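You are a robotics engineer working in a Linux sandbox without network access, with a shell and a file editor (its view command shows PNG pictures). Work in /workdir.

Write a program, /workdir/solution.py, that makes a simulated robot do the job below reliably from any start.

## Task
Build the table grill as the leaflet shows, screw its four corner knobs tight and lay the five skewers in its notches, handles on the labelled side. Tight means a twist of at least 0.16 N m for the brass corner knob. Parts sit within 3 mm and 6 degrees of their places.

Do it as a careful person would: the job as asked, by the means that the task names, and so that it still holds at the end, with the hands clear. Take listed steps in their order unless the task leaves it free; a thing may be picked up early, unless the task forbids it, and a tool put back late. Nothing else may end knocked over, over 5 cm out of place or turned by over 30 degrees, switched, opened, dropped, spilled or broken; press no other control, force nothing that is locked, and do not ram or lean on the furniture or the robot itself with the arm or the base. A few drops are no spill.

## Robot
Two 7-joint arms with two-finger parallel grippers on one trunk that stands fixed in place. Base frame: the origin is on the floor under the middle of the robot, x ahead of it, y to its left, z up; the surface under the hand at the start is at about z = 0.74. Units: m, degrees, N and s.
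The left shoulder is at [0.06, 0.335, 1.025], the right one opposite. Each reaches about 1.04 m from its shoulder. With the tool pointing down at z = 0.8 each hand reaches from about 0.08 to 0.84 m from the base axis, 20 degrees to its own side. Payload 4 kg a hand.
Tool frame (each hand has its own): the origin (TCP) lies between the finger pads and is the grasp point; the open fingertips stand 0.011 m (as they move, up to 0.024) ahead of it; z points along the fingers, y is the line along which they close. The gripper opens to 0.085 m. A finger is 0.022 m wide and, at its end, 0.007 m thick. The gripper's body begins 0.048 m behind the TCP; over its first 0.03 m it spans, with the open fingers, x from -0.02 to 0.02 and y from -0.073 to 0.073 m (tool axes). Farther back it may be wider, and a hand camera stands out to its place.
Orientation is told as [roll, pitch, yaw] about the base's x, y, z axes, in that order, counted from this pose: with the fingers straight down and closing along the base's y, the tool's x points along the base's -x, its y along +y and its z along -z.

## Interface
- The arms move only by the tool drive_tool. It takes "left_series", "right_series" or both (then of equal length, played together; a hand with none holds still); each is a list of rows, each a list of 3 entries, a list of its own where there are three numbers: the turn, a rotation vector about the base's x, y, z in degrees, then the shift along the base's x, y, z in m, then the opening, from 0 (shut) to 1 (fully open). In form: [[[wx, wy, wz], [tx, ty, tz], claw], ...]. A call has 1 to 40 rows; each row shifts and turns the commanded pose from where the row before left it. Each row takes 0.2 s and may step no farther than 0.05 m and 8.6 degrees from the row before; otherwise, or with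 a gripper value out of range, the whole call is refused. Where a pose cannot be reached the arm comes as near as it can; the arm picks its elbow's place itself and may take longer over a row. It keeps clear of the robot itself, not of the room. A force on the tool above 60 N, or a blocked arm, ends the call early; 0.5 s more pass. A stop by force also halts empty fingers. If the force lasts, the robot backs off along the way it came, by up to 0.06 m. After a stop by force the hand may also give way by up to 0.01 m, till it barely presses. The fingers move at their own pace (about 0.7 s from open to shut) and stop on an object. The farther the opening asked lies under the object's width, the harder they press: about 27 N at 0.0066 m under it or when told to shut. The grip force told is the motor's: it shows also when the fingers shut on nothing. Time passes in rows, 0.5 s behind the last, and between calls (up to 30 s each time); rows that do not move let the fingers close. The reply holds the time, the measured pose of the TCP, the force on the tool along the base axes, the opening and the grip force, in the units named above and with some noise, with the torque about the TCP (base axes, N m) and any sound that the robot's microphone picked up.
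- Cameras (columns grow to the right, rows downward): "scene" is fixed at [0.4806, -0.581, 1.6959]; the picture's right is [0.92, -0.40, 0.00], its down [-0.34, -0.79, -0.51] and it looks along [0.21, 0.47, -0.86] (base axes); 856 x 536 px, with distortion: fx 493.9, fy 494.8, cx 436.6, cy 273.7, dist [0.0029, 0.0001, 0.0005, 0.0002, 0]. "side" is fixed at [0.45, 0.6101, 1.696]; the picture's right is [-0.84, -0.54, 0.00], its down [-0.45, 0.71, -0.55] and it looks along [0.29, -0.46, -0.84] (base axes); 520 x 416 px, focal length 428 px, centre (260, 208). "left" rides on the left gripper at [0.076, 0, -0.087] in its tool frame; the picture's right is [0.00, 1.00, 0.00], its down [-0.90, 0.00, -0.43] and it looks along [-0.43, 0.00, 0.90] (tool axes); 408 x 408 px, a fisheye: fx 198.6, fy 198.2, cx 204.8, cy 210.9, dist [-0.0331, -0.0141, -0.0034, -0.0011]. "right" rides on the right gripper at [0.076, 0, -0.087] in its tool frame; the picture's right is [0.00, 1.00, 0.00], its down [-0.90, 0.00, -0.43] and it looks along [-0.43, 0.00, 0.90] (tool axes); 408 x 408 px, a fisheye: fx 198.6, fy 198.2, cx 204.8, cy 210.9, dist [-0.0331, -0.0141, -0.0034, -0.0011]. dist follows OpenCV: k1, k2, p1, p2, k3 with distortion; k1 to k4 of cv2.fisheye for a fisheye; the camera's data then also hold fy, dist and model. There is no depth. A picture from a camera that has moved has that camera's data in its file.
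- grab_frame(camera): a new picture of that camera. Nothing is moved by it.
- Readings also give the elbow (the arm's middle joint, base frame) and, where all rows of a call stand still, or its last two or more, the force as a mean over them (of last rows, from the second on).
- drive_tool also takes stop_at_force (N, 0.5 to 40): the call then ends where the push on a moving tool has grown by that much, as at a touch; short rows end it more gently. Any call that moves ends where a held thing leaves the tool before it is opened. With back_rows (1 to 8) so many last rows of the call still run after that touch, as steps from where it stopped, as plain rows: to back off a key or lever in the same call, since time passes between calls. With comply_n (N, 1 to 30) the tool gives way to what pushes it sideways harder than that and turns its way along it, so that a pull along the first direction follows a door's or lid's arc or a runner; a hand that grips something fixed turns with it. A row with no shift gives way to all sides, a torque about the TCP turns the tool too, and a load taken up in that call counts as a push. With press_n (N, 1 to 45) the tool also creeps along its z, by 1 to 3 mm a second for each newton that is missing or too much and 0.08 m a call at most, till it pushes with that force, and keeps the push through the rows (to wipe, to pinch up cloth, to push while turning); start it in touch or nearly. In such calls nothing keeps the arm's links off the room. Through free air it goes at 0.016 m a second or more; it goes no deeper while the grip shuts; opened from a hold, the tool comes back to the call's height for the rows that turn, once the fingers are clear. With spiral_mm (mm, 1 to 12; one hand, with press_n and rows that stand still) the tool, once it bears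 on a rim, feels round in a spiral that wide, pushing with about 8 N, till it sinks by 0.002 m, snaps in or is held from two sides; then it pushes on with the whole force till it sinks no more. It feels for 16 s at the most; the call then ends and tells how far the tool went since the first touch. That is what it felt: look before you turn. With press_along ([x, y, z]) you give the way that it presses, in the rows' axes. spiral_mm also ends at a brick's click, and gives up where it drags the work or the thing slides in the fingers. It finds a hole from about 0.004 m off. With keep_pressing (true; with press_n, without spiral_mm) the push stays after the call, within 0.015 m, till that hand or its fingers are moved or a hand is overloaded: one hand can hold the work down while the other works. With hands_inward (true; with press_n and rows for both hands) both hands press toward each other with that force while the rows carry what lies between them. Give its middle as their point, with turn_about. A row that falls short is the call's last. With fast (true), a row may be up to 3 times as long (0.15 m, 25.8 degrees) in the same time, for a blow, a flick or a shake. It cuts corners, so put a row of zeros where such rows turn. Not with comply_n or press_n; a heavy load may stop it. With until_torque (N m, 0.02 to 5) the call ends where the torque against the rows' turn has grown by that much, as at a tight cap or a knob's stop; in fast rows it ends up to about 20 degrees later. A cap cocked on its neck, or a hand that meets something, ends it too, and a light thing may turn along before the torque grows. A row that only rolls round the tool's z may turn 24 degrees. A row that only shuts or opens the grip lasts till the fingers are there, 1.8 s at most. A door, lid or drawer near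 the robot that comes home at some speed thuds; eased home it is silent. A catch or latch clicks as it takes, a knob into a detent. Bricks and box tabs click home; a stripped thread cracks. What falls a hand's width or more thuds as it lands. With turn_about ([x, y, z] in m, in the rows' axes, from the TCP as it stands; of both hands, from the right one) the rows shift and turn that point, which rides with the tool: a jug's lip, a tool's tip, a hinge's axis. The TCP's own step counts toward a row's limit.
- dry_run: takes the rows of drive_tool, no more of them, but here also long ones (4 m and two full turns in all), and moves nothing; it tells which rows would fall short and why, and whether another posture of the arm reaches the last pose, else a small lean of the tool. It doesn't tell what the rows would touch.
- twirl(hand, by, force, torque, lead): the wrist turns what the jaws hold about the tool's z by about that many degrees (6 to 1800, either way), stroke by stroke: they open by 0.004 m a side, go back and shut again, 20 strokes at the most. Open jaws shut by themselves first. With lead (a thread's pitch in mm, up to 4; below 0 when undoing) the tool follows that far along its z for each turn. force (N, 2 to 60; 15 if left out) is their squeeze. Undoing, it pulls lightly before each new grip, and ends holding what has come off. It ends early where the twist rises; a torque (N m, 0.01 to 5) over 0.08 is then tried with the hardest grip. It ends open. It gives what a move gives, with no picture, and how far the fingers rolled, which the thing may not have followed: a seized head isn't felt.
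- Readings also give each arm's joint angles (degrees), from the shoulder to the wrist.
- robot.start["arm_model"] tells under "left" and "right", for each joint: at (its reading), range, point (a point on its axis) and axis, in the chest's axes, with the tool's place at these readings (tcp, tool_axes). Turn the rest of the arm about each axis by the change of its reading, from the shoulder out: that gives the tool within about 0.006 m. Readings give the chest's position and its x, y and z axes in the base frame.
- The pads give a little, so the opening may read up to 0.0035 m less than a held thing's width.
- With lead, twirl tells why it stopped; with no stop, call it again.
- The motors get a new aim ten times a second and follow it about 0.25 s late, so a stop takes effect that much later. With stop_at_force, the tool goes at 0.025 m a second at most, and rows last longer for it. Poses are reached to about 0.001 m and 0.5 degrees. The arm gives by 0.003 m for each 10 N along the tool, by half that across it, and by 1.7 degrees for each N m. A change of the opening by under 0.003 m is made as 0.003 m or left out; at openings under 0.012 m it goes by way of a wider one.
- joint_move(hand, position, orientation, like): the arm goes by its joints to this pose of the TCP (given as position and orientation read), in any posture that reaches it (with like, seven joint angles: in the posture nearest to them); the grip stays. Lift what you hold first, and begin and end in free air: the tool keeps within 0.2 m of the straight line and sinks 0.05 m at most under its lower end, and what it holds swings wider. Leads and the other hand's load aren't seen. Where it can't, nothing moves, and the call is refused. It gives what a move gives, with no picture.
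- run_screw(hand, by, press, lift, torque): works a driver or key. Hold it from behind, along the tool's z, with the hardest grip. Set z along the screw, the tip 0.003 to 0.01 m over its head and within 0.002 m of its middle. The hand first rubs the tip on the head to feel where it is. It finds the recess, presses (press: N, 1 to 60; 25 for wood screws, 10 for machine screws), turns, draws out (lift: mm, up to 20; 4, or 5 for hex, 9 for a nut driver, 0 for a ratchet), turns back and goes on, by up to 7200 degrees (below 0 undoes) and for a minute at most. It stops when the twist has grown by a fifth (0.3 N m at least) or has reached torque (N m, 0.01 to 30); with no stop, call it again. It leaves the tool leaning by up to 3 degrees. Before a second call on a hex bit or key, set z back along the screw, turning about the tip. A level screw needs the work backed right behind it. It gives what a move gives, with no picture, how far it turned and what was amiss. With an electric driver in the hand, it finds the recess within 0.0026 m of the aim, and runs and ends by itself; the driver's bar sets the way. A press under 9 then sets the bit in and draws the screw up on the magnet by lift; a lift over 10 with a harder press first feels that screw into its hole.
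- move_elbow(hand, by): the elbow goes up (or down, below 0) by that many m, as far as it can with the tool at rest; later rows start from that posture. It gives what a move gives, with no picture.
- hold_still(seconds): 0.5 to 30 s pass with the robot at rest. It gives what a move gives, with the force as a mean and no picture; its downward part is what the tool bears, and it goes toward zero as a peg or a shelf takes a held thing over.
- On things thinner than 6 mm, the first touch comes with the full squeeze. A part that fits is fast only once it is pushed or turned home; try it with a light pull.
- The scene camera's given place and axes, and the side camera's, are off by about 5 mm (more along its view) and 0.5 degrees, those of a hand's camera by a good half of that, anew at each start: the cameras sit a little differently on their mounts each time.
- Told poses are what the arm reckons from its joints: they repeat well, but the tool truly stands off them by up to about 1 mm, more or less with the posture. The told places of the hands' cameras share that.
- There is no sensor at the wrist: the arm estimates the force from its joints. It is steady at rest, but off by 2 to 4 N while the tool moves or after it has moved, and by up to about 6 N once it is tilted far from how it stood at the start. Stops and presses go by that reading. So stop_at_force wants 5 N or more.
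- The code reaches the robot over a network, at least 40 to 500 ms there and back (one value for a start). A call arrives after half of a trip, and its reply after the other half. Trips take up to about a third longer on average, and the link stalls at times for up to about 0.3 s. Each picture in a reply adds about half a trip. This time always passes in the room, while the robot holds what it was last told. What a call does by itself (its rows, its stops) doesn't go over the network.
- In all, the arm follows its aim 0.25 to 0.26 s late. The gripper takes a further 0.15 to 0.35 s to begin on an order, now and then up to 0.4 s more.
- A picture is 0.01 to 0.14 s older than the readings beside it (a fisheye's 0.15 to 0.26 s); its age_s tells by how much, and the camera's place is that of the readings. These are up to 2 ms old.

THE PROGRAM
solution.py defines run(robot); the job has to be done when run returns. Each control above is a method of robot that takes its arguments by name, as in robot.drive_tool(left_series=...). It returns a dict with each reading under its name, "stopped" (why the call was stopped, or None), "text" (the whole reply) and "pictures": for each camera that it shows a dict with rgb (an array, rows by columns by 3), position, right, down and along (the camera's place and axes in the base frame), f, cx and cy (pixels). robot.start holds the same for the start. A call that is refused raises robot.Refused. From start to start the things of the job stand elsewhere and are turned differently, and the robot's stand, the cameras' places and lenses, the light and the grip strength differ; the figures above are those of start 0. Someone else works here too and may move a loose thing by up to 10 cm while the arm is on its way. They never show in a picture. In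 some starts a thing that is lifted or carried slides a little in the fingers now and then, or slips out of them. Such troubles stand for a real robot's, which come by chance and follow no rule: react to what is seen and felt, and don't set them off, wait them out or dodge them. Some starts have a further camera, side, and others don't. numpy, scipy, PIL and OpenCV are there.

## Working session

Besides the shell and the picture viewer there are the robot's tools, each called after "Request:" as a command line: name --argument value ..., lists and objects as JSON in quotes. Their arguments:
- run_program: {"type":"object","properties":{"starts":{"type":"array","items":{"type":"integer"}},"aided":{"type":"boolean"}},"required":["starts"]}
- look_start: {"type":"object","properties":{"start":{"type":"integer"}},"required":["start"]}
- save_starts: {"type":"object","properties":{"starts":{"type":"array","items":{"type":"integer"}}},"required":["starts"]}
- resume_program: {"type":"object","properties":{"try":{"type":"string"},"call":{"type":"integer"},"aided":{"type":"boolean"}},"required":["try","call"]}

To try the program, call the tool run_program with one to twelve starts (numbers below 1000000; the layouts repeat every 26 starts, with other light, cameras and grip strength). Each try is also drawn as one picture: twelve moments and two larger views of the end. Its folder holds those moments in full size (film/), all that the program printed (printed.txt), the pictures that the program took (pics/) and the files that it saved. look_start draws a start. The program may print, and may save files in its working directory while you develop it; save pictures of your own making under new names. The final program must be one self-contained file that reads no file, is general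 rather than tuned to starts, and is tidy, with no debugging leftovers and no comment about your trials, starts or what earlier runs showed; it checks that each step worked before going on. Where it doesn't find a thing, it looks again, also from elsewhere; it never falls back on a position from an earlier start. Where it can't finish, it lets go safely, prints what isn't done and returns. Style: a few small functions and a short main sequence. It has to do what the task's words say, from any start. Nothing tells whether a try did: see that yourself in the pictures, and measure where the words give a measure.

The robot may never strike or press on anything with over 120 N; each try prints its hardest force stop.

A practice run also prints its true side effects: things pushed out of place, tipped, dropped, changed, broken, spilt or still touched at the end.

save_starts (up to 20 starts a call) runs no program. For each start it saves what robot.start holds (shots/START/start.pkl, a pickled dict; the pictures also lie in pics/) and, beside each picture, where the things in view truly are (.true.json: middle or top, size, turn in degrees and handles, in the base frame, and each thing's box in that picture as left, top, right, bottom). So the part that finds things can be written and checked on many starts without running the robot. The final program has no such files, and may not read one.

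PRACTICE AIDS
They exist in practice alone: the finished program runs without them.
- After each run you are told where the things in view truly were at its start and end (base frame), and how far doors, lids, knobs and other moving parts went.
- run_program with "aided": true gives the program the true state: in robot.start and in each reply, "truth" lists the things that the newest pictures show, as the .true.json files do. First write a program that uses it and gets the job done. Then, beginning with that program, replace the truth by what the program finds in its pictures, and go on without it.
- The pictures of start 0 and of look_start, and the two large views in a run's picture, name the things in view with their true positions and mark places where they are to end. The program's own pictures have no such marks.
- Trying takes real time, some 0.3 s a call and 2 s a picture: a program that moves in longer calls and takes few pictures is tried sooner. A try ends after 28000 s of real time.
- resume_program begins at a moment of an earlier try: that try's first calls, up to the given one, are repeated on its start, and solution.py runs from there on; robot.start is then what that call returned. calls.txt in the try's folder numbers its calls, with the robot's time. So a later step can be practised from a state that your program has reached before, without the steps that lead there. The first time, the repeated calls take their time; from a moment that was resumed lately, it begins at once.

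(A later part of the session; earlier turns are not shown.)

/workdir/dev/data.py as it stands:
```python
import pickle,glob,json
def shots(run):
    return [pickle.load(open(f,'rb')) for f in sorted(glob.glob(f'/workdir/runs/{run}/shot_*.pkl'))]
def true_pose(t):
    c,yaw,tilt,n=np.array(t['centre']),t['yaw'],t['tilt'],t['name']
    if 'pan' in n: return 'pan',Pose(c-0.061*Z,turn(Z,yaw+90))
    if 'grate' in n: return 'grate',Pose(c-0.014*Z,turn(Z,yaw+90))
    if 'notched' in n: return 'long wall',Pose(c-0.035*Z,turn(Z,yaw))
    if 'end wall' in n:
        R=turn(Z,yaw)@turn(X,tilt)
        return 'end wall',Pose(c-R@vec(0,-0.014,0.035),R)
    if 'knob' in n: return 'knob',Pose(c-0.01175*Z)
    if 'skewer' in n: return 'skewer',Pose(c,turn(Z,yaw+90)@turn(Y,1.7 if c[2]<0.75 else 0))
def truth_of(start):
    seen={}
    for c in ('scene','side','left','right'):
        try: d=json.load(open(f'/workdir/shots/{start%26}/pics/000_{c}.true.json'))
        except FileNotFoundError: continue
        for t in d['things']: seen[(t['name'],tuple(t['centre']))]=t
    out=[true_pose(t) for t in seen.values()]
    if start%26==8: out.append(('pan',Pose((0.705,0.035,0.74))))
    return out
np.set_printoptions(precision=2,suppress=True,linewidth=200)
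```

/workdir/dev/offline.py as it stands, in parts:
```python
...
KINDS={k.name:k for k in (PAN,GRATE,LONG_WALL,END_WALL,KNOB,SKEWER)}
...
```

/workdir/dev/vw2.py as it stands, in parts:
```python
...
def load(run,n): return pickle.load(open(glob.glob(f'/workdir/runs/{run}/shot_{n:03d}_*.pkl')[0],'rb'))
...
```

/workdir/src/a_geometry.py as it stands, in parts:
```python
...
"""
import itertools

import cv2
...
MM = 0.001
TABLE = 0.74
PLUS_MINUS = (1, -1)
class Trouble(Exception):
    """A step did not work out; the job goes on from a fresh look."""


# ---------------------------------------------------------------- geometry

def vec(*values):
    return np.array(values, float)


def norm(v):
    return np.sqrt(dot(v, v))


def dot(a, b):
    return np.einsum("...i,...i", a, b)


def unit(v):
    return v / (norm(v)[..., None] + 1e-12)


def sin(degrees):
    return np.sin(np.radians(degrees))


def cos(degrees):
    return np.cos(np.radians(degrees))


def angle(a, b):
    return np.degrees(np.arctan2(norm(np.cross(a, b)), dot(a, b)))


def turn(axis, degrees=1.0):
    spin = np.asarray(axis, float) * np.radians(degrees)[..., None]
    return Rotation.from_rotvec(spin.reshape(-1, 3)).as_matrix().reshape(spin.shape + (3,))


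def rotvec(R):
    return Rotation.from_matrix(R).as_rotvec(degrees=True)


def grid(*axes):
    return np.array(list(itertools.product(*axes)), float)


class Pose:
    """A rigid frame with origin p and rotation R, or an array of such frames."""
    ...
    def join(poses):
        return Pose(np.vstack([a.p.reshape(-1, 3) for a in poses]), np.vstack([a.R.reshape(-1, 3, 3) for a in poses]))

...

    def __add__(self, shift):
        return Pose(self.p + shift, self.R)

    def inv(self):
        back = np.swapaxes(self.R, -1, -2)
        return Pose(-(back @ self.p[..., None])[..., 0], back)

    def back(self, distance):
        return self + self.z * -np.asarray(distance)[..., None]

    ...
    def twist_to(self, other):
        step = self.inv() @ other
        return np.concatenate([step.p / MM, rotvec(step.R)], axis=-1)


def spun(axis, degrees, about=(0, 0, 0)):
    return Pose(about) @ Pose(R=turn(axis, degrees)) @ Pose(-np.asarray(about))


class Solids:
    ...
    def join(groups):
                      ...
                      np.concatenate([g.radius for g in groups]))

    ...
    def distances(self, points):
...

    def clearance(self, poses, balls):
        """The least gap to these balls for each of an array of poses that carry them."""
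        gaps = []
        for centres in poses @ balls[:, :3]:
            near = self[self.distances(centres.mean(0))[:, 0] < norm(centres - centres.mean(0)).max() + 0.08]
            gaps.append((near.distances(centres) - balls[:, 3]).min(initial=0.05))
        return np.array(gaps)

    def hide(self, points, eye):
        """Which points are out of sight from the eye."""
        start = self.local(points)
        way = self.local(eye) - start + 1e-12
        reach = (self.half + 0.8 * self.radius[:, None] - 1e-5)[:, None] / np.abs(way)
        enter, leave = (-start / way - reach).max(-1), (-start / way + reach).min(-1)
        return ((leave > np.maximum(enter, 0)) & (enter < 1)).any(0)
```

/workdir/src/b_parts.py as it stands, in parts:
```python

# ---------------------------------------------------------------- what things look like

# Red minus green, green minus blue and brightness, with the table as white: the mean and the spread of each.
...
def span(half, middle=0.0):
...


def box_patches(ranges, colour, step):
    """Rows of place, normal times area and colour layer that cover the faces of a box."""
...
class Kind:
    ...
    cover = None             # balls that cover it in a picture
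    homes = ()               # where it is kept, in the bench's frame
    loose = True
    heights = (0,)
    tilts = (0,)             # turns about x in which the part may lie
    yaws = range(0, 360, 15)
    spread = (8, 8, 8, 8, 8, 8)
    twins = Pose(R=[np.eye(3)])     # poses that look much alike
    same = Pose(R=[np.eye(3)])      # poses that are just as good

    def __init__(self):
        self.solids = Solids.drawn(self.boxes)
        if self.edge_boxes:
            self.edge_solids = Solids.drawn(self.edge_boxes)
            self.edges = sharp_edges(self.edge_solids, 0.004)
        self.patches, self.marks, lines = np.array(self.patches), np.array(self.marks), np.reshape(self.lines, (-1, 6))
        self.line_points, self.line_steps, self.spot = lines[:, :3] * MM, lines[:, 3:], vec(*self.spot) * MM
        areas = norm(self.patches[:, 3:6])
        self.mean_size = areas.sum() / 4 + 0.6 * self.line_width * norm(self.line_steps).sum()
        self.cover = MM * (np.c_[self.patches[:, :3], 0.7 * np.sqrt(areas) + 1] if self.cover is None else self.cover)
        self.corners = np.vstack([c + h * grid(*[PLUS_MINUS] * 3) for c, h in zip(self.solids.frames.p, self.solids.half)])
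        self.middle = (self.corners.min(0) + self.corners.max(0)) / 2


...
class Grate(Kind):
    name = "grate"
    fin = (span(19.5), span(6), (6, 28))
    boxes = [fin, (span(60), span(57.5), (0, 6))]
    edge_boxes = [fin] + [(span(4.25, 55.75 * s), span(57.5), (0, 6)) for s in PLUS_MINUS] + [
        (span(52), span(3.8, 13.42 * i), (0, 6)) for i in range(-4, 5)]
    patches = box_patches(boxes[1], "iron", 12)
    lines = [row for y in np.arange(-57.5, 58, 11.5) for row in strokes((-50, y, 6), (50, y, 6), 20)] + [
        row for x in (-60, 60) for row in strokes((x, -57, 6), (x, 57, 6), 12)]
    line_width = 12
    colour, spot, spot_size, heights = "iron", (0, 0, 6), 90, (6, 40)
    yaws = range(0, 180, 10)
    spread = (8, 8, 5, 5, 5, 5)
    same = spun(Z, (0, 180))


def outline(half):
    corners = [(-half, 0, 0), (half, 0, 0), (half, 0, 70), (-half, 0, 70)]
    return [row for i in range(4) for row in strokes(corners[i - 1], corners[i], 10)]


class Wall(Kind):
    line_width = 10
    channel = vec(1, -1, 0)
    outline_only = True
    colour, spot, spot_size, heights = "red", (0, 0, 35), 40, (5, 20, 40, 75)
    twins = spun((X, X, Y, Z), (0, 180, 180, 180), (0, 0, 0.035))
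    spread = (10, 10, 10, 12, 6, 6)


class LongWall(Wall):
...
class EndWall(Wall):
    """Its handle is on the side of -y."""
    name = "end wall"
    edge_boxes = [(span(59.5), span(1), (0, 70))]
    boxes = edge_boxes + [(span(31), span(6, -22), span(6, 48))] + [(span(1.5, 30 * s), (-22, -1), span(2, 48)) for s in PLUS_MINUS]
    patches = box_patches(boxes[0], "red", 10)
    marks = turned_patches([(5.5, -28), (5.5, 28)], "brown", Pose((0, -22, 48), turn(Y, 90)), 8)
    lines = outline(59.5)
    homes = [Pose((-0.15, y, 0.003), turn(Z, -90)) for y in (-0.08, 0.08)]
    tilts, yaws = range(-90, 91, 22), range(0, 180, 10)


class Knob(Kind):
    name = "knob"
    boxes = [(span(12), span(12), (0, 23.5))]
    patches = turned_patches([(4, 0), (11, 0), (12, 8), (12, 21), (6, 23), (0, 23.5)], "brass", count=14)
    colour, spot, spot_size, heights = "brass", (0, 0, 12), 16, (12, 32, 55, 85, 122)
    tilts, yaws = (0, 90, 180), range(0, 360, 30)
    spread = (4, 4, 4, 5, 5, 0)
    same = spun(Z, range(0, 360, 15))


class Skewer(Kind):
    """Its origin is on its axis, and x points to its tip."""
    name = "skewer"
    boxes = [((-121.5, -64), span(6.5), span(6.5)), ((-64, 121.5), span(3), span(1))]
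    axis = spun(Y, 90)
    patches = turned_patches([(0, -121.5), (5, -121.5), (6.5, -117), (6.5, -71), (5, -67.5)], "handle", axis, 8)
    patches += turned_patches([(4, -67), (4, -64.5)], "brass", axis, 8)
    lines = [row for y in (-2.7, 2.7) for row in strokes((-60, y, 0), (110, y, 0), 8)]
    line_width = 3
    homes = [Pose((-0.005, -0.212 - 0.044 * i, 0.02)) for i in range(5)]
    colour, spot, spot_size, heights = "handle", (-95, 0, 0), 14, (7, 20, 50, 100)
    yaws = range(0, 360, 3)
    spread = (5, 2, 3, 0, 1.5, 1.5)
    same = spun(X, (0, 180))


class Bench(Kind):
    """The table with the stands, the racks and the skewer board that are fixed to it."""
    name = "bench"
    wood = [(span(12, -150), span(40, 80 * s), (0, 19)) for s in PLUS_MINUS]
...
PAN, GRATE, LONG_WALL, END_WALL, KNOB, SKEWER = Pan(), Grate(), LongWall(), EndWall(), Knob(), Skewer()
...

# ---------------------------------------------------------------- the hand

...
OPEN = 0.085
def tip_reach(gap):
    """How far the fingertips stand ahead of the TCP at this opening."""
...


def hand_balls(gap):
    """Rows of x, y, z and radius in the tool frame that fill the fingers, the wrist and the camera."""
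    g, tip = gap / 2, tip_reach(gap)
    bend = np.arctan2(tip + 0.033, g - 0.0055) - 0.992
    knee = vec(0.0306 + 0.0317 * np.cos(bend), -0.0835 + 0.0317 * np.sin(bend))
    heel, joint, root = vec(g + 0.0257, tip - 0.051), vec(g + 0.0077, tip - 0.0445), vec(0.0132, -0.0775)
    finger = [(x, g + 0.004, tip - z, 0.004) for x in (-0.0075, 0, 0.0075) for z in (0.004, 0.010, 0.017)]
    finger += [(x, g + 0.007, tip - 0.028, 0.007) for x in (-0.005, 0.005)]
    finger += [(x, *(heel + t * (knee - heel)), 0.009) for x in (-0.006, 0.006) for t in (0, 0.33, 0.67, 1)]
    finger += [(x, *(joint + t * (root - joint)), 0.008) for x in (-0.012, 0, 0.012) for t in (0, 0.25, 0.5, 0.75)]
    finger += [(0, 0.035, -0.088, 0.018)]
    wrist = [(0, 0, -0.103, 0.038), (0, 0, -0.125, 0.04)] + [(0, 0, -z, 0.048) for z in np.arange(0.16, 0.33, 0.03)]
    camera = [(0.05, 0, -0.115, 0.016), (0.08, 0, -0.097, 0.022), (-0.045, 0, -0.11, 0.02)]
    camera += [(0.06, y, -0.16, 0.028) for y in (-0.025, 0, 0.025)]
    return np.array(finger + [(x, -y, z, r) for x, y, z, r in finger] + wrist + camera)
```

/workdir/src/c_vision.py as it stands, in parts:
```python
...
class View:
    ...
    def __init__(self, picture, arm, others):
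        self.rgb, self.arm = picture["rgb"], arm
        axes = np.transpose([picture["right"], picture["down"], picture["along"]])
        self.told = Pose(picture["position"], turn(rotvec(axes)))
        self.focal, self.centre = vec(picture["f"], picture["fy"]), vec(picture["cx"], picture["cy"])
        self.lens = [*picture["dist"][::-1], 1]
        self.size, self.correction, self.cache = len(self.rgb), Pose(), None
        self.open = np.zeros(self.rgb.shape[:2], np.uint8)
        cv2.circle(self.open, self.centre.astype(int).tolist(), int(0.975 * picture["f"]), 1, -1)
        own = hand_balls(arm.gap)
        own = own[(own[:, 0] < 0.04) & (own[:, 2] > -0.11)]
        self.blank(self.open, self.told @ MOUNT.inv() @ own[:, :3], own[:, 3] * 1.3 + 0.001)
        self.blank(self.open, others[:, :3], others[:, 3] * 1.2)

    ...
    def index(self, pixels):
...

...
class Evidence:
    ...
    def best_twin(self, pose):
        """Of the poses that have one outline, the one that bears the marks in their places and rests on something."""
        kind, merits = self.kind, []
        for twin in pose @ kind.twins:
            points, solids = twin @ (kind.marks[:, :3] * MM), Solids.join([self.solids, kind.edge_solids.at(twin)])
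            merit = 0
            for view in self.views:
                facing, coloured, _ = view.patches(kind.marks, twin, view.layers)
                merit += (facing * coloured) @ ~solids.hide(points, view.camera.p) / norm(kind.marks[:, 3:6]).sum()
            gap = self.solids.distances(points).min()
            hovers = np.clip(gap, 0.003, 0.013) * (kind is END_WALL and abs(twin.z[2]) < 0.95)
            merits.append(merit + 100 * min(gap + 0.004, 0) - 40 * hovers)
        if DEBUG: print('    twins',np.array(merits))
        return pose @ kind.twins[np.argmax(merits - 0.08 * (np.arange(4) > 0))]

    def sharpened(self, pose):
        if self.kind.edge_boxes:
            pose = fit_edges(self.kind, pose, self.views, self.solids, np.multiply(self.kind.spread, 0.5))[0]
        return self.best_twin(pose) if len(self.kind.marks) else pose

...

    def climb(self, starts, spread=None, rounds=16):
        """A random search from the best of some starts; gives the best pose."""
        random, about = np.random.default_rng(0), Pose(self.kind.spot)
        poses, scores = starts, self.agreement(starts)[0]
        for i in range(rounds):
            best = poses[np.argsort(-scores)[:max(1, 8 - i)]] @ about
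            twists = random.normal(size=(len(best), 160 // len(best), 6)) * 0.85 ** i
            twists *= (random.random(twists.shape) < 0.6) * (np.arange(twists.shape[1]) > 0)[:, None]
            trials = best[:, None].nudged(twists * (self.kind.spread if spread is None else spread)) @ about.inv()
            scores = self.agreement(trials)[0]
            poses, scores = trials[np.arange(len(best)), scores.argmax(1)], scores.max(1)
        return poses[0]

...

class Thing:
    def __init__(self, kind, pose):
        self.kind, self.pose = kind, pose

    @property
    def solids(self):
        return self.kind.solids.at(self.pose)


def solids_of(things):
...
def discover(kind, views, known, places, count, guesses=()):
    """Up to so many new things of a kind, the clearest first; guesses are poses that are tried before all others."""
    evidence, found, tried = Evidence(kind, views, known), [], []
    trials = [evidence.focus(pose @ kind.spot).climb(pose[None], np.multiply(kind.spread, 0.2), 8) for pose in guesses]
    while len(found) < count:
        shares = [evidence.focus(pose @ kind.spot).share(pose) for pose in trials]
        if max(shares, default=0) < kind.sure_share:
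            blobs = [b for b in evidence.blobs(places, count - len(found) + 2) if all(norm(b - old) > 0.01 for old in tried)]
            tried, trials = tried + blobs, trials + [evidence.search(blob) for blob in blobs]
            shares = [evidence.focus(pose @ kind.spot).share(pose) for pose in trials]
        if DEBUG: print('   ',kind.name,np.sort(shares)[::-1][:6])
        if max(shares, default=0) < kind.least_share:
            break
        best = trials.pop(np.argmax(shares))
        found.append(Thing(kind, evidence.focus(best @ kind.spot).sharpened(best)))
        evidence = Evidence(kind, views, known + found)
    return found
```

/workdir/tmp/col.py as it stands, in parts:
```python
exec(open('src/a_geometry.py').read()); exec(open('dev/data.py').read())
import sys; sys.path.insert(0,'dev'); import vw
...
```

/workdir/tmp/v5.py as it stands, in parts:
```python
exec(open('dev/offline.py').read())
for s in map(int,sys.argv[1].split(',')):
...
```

View /workdir/tmp/v.png

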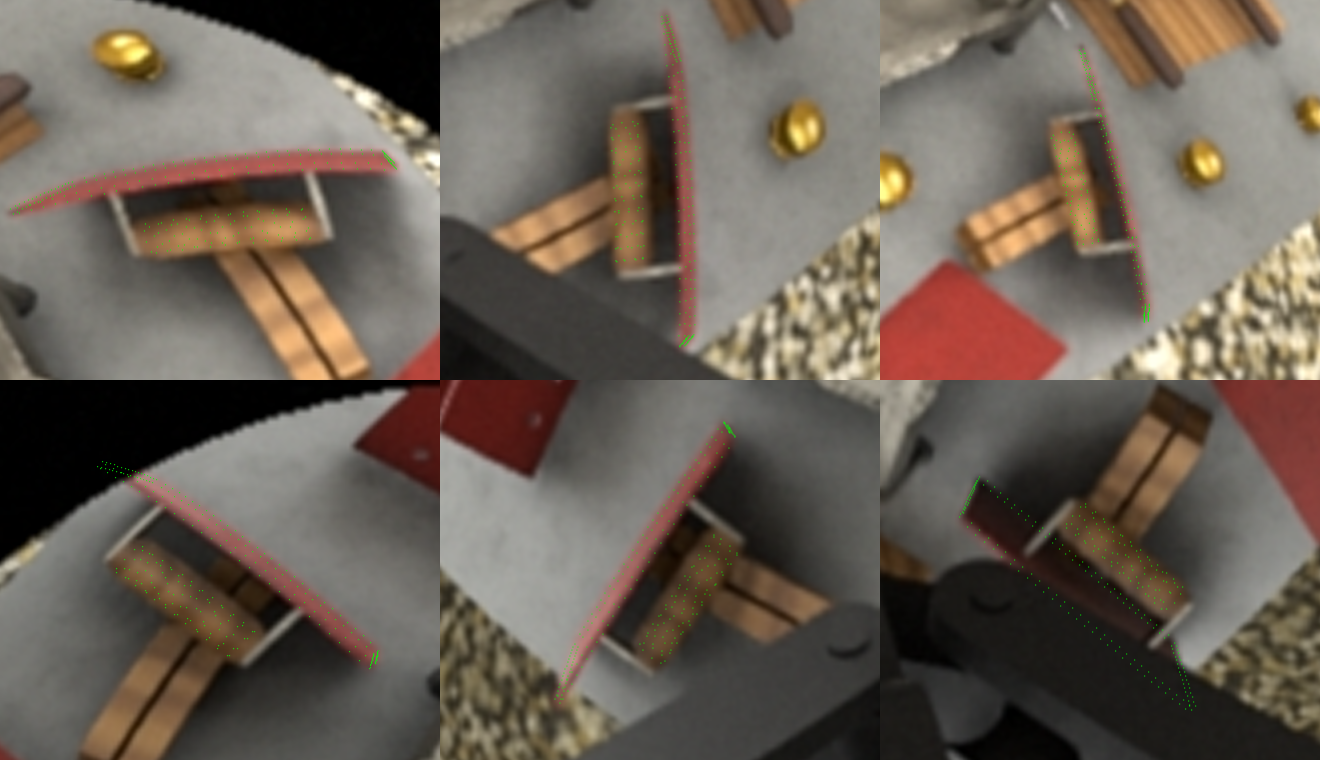

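```bash
cd /workdir
python3 - <<'E'
s=open('src/c_vision.py').read()
s=s.replace("            merits.append(merit + 100 * min(gap + 0.004, 0) - 40 * hovers)","            merits.append(merit + 100 * min(gap + 0.004, 0) - 40 * hovers + 0.1 * twin.z[2])")
s=s.replace("np.argmax(merits - 0.08 * (np.arange(4) > 0))","np.argmax(merits)")
s=s.replace("        if DEBUG: print('    twins',np.array(merits))\n","")
s=s.replace("        if DEBUG: print('   ',kind.name,np.sort(shares)[::-1][:6])\n","        note(2, kind.name, np.sort(shares)[::-1][:6])  #dev\n")
s=s.replace('''    def climb(self, starts, spread=None, rounds=16):
        """A random search from the best of some starts; gives the best pose."""
        random, about = np.random.default_rng(0), Pose(self.kind.spot)
''','''    def climb(self, starts, spread=None, rounds=16, about=None):
        """A random search from the best of some starts, by twists along the axes of a frame on the thing."""
        random, about = np.random.default_rng(0), Pose(self.kind.spot) if about is None else about
''')
s=s.replace('''class Thing:
    def __init__(self, kind, pose):
        self.kind, self.pose = kind, pose
''','''class Thing:
    def __init__(self, kind, pose):
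        self.kind, self.pose = kind, pose
        self.seat = None     # the place in the grill that it has taken

    @property
    def middle(self):
        return self.pose @ self.kind.spot
''')
s=s.replace("np.multiply(kind.spread, 0.2)","0.2 * kind.spread").replace("np.multiply(self.kind.spread, 0.5)","0.5 * self.kind.spread")
open('src/c_vision.py','w').write(s)

s=open('src/b_parts.py').read()
i=s.index('# ---------------------------------------------------------------- the hand')
hand=s[i:]; s=s[:i].rstrip('\n')+'\n'
hand=hand.replace("def hand_balls(gap):","@functools.lru_cache(None)\ndef hand_balls(gap):")
hand+='''

def tool_frame(p, z, y):
    return Pose(p, np.stack([np.cross(y, z), y, z], -1))


Grasp = collections.namedtuple("Grasp", "pick hold width opening cost")


def pinches(x, depth, width, leans, cost=0.0, frame=Pose(), play=0.018):
    """Grasps from above that close along a frame's y, with the fingertips' lower corner at a height in millimetres."""
    grasps = []
    for lean, side, flip in grid(leans, PLUS_MINUS, PLUS_MINUS)[2 * (leans[0] == 0):]:
        z = vec(side * sin(lean), 0, -cos(lean))
        tip = vec(x + 6 * z[0], 0, depth + 11 * sin(lean)) * MM
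        hold = frame @ tool_frame(tip - z * tip_reach(width), z, flip * Y)
        grasps.append(Grasp(hold, hold, width, width + play, cost + (lean / 35) ** 2))
    return grasps


def slanted_pinches(grasps, slants, depth=0.014):
    """The same for a plate's top edge with the fingers at a slant to the plate, which swings into line in them."""
    slanted = []
    for grasp, slant in itertools.product(grasps, slants):
        swing, room = spun(X, slant, 0.07 * Z), depth * np.tan(np.radians(slant))
        pick = swing @ grasp.hold + swing.y * -room / 2
        slanted.append(grasp._replace(pick=pick, opening=round(abs(room) + 0.016, 3), cost=grasp.cost + (slant / 50) ** 2))
    return slanted
'''
s=s.replace('''
# ---------------------------------------------------------------- what things look like''','')
s='\n\n'+hand+'\n\n# ---------------------------------------------------------------- the parts'+s[1:]
s=s.replace('''    same = Pose(R=[np.eye(3)])      # poses that are just as good
''','''    same = Pose(R=[np.eye(3)])      # poses that are just as good
    grasps = ()
    seats = ()               # its places in the grill, in the pan's frame
    hover = 0.02             # how far above its place it is lined up
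    rests = Pose(R=[np.eye(3)])     # how it may be put down on the table
    watched = False          # whether the other hand's camera has to watch it being lined up
''')
s=s.replace('''        self.middle = (self.corners.min(0) + self.corners.max(0)) / 2
''','''        self.spread = vec(*self.spread)
        body = hand_balls(0.02)[hand_balls(0.02)[:, 2] < -0.05]
        self.grasps = [g for g in self.grasps if self.solids.gaps(g.hold, body).min(initial=1) > 0.003]
''')
s=s.replace('''    same = spun(Z, (0, 180))


def outline''','''    same = spun(Z, (0, 180))
    grasps = pinches(0, 9, 0.012, range(0, 51, 10)) + pinches(0, 9, 0.039, range(0, 41, 10), 1, spun(Z, 90))
    seats = [Pose((0, y, 0.0335)) for y in (-0.061, 0.061)]


def outline''')
s=s.replace('''    spread = (10, 10, 10, 12, 6, 6)
''','''    spread = (10, 10, 10, 12, 6, 6)
    hover, watched = 0.097, True
''')
s=s.replace('''range(0, 180, 10)
    same = spun(Z, (0, 180))


class EndWall''','''range(0, 180, 10)
    same = spun(Z, (0, 180))
    grasps = [g for x in (0, -22, 22) for g in pinches(x, 46, 0.002, range(0, 56, 11), abs(x) / 30)]
    grasps += slanted_pinches(pinches(0, 56, 0.002, range(0, 46, 15), 1), (-60, -40, -20, 20, 40, 60))
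    seats = [Pose((x, 0, 0.04), turn(Z, 90)) for x in (0.065, -0.065)]
    rests = Pose.join(homes)


class EndWall''')
s=s.replace('''    boxes = edge_boxes + [(span(31), span(6, -22), span(6, 48))] + [(span(1.5, 30 * s), (-22, -1), span(2, 48)) for s in PLUS_MINUS]''','''    boxes = edge_boxes + [(span(34), span(6.5, -22), span(6.5, 48)), (span(34), (-22, -1), span(2, 48))]''')
s=s.replace('[(5.5, -28), (5.5, 28)]','[(6, -29), (6, 29)]')
s=s.replace('''    tilts, yaws = range(-90, 91, 22), range(0, 180, 10)
''','''    tilts, yaws = range(-90, 91, 22), range(0, 180, 10)
    grasps = [g for x in (0, -18, 18) for g in pinches(x, 55, 0.002, range(0, 46, 15), abs(x) / 20)]
    grasps = slanted_pinches(grasps, (-60, -40, -20, 0, 15, 30, 45, 60))
    seats = [Pose((0, -0.13, 0.04)), Pose((0, 0.13, 0.04), turn(Z, 180))]
    rests = spun(X, [58], -0.001 * Y) + 0.001 * Z
''')
s=s.replace('''    same = spun(Z, range(0, 360, 15))
''','''    same = spun(Z, range(0, 360, 15))
    grasps = pinches(0, 5, 0.024, range(0, 33, 8), play=0.014)
    seats = [Pose((0.065 * sx, 0.13 * sy, 0.1165)) for sx, sy in grid(PLUS_MINUS, PLUS_MINUS)]
''')
s=s.replace('''    same = spun(X, (0, 180))
''','''    same = spun(X, (0, 180))
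    grasps = [g for x in (-82, -95, -108) for g in pinches(x, -4.5, 0.013, range(0, 37, 12), (-82 - x) / 40, play=0.014)]
    seats = [Pose((-0.0207, 0.044 * i, 0.1005)) for i in (2, 1, 0, -1, -2)]
    rests = spun(Y, [1.7]) + 0.0045 * Z
    watched = True
''')
s=s.replace("    rests = Pose.join(homes)\n","")
open('src/b_parts.py','w').write(s)

s=open('src/a_geometry.py').read()
s=s.replace("import itertools\n","import collections\nimport functools\nimport itertools\n")
a=s.index('    def clearance'); b=s.index('    def hide')
s=s[:a]+'''    def gaps(self, pose, balls):
        """The gap between each box nearby and a set of balls at a pose."""
        centres = pose @ balls[:, :3]
        near = self[self.distances(centres.mean(0))[:, 0] < norm(centres - centres.mean(0)).max() + 0.08]
        return (near.distances(centres) - balls[:, 3]).min(1)

    def clearance(self, poses, balls):
        return np.array([self.gaps(pose, balls).min(initial=0.05) for pose in poses])

'''+s[b:]
open('src/a_geometry.py','w').write(s)
s=open('src/c_vision.py').read().replace("hand_balls(arm.gap)","hand_balls(round(arm.gap, 3))"); open('src/c_vision.py','w').write(s)
s=open('dev/offline.py').read().replace("KINDS={","def note(level,*a):\n    if DEBUG: print('   ',*a)\nKINDS={"); open('dev/offline.py','w').write(s)
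E
cat > src/d_arms.py <<'E'


# ---------------------------------------------------------------- the arms

UPPER_ARM, FOREARM, WRIST = 0.4208, 0.3143, 0.3094
REACH = 0.728
CLEAR_HEIGHT = TABLE + 0.18


def hand_down(p, facing, lean=0.0, toward=0.0):
    """The fingers down but for a lean toward one compass direction, with the camera on the side of another."""
    return Pose(p, turn(turn(Z, toward) @ -Y, lean) @ turn(Z, facing) @ turn(X, 180))


class Arm:
    def __init__(self, robot, state, name):
        self.robot, self.state, self.name = robot, state, name
        self.side = 1 if name == "left" else -1
        self.shoulder = state["chest position"] + vec(0.06, 0.335 * self.side, 0)
        self.home = hand_down((0.42, 0.45 * self.side, 1.05), 0)
        self.opening = min(self.gap, OPEN)
        self.eye, self.bias, self.white = Pose(), 0 * X, None
        self.load, self.grasp = None, None

    def read(self, key):
        return self.state[f"{self.name}_{key}"]

    @property
    def pose(self):
        R = Rotation.from_euler("xyz", self.read("orientation"), degrees=True).as_matrix()
        return Pose(self.read("position") + self.bias, R @ turn(Y, 180))

    @property
    def gap(self):
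        return float(self.read("finger_gap"))

    @property
    def balls(self):
        """The hand with what it holds, in the tool frame."""
        balls = hand_balls(round(self.gap, 3))
        if self.load is None:
            return balls
        kind, hold = self.load.kind, self.grasp.hold
        return np.vstack([balls, np.c_[hold.inv() @ kind.hull[:, :3], kind.hull[:, 3]]])

    @property
    def body(self):
        """Balls that fill the hand and the arm where they are now."""
        balls, pose, elbow = hand_balls(round(self.gap, 3)), self.pose, self.read("elbow")
        links = np.vstack([np.linspace(pose.back(WRIST).p, elbow, 7), np.linspace(elbow, self.shoulder, 8)])
        return np.vstack([np.c_[pose @ balls[:, :3], balls[:, 3]], np.c_[links, np.full(15, 0.065)]])

    def forearm(self, p, z):
        """The forearm's direction for a tool at p that points along z, with the elbow up and a little out."""
        way = p - WRIST * z - self.shoulder
        length, way = np.clip(norm(way), 0.2, 0.734)[..., None], unit(way)
        up = unit(np.cross(np.cross(way, Z + 0.4 * self.side * Y), way))
        ahead = (UPPER_ARM ** 2 - FOREARM ** 2 + length ** 2) / (2 * length)
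        return unit((length - ahead) * way - np.sqrt(UPPER_ARM ** 2 - ahead ** 2) * up)

    def roll(self, poses):
        """How far the last joint is from the middle of its range."""
        hinge = np.cross(self.forearm(poses.p, poses.z), poses.z)
        return np.degrees(np.arctan2(dot(hinge, poses.x), -dot(hinge, poses.y)))

    def strain(self, poses):
        """How awkward tool poses are for this arm; endless where it can't take them."""
        wrist = poses.back(WRIST).p
        stretch, bend = norm(wrist - self.shoulder), angle(self.forearm(poses.p, poses.z), poses.z)
        roll = np.abs(self.roll(poses))
        able = (stretch < REACH) & (stretch > 0.3) & (bend < 108) & (bend > 15) & (roll < 150)
        able &= (wrist[..., 0] > 0.25) & (wrist[..., 1] * self.side > -0.2) & (wrist[..., 2] > TABLE + 0.1)
        cost = 1.5 * np.exp((stretch - REACH) / 0.012) + np.exp((bend - 108) / 8) + np.exp((25 - bend) / 8)
        return np.where(able, cost + np.exp((roll - 150) / 15), np.inf)

    def within_reach(self, p, z, reach=REACH - 0.005):
        way = p - WRIST * z - self.shoulder
        level = way * (1, 1, 0)
        excess = norm(level) - np.sqrt(np.maximum(reach ** 2 - way[..., 2] ** 2, 0))
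        return p - unit(level) * np.maximum(excess, 0)[..., None]

    def between(self, start, end, t):
        """Poses on the way; a large turn goes the way round that the last joint allows."""
        p, spin = start.p + t[:, None] * (end.p - start.p), rotvec(end.R @ start.R.T)
        rolls = self.roll(start), self.roll(end)
        if norm(spin) < 30 and abs(rolls[1] - rolls[0]) < 120:
            return Pose(p, turn(spin, t) @ start.R)
        z = turn(unit(np.cross(start.z, end.z)), t * angle(start.z, end.z)) @ start.z
        p = self.within_reach(p, z, max(REACH - 0.005, *(norm(a.back(WRIST).p - self.shoulder) for a in (start, end))))
        hinge, roll = unit(np.cross(self.forearm(p, z), z)), (rolls[0] + t * (rolls[1] - rolls[0]))[:, None]
        return tool_frame(p, z, sin(roll) * np.cross(z, hinge) - cos(roll) * hinge)

    def path(self, targets, step=0.048, spin=8.4):
        chain = [self.pose[None]]
        for target in targets:
            count, excess = 1, 2
            while excess > 1:
                poses = self.between(chain[-1][-1], target, np.linspace(0, 1, count + 1))
                twists = poses[:-1].twist_to(poses[1:])
                excess = max(norm(twists[:, :3]).max() * MM / step, norm(twists[:, 3:]).max() / spin)
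                count = int(np.ceil(count * min(excess, 4)))
                if count > 500:
                    raise Trouble("no smooth way for the arm")
            chain.append(poses[1:])
        return Pose.join(chain)

    def rows(self, path, rest=0):
        claw = min(self.opening / OPEN, 1.0)
        steps = [[rotvec(b.R @ a.R.T).tolist(), (b.p - a.p).tolist(), claw] for a, b in zip(path[:-1], path[1:])]
        return steps + [[[0, 0, 0], [0, 0, 0], claw]] * rest

    def call(self, control, **arguments):
        reply = getattr(self.robot, control)(**arguments)
        self.state.update(reply)
        return reply

    def drive(self, rows, **options):
        """Tells whether a touch or a twist, if one was asked for, ended the rows early."""
        for i in range(0, len(rows), 40):
            reply = self.call("drive_tool", **{f"{self.name}_series": rows[i:i + 40]}, **options)
            stopped = reply["stopped"]
            if self.load is not None and self.opening == 0 and ("left the tool" in str(stopped) or self.gap < 0.4 * self.grasp.width):
                self.load.pose = self.pose @ self.grasp.hold.inv()
                raise Slip(f"the {self.load.kind.name} is not in the hand")
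            if "out of reach" in reply["text"] or (stopped and not options):
                raise Trouble(f"the {self.name} arm stopped short: {stopped or 'out of reach'}")
            if stopped:
                return True
        return False

    def move(self, *targets, step=0.048, spin=8.4, rest=0, **options):
        return self.drive(self.rows(self.path(targets, step, spin), rest), **options)

    def settle(self, target):
        """Comes to rest at a pose close by, taking out what the arm falls short of it."""
        for _ in range(3):
            self.move(target, step=0.01, spin=3, rest=1)
            if norm(self.pose.twist_to(target) * (1, 1, 1, 2, 2, 2)) < 0.4:
                return

    def open_to(self, opening):
        self.opening = opening
        self.drive(self.rows(self.pose[None], 1))

    def raised(self, pose, height=CLEAR_HEIGHT):
        balls = self.balls
        rise = max(height - ((pose @ balls[:, :3])[:, 2] - balls[:, 3]).min(), 0)
        return Pose(self.within_reach(pose.p + rise * Z, pose.z), pose.R)

    def travel(self, target, solids, rest=1):
        """Goes to a pose by the first way that keeps clear of these solids, else by the clearest."""
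        start, ways = self.pose, []
        hub = self.between(start, target, vec(0.5))[0]
        hub = self.raised(Pose((min(hub.p[0], 0.55), *hub.p[1:]), hub.R), CLEAR_HEIGHT + 0.05)
        up, down = self.raised(start), self.raised(target)
        for vias in ([], [up], [down], [up, down], [up, hub, down]):
            poses = self.path(vias + [target], 0.02, 8)
            gaps, gone = solids.clearance(poses, self.balls), np.cumsum(norm(np.diff(poses.p, axis=0, prepend=poses.p[:1])))
            wanted = np.minimum(np.minimum(gaps[0] + 0.15 * gone, gaps[-1] + 0.15 * (gone[-1] - gone)), 0.03)
            ways.append(((gaps - wanted).min(), gaps[1:].min() - min(gaps[0], 0), vias))
            if ways[-1][0] > -0.003:
                break
        slack, least, vias = max(ways, key=lambda way: way[0])
        note(2, 'travel', self.name, len(ways), len(vias), '%.3f %.3f' % (slack, least))  #dev
        if least < -0.003:
            raise Trouble(f"no clear way for the {self.name} arm")
        self.move(*vias, target, rest=rest)
        self.lift_elbow()

    def lift_elbow(self):
        way = unit(self.pose.back(WRIST).p - self.shoulder)
        if angle(np.cross(way, self.read("elbow") - self.shoulder), np.cross(way, Z + 0.3 * self.side * Y)) > 50:
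            note(1, 'elbow', self.name, self.read("elbow"))  #dev
            self.call("move_elbow", hand=self.name, by=0.25)
E
python3 - <<'E'
s=open('/workdir/src/a_geometry.py').read()
s=s.replace('''a fresh look."""
''','''a fresh look."""


class Slip(Trouble):
    """A part is no longer in the hand."""
''')
s=s.replace('''    def __add__(self, shift):''','''    def __iter__(self):
        return (self[i] for i in range(len(self)))

    def __add__(self, shift):''')
open('/workdir/src/a_geometry.py','w').write(s)
s=open('/workdir/src/b_parts.py').read()
s=s.replace('''        self.spread = vec(*self.spread)
''','''        self.spread = vec(*self.spread)
        self.hull = np.array([(*MM * vec(*row[:3]), 0.002) for box in self.boxes * bool(self.grasps) for row in box_patches(box, "red", 16)])
''')
open('/workdir/src/b_parts.py','w').write(s)
E
python3 -c "
exec(open('dev/offline.py').read())
for k in KINDS.values(): print(k.name,len(k.grasps),k.hull.shape)
g=END_WALL.grasps[6]; print(g.pick.p,g.pick.z,g.hold.p,g.opening)
"
```

```text
pan 0 (0,)
grate 40 (182, 4)
long wall 142 (202, 4)
end wall 336 (162, 4)
knob 18 (24, 4)
skewer 42 (68, 4)
[ 0.   -0.01  0.07] [ 0.    0.71 -0.71] [0.   0.   0.08] 0.03
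```

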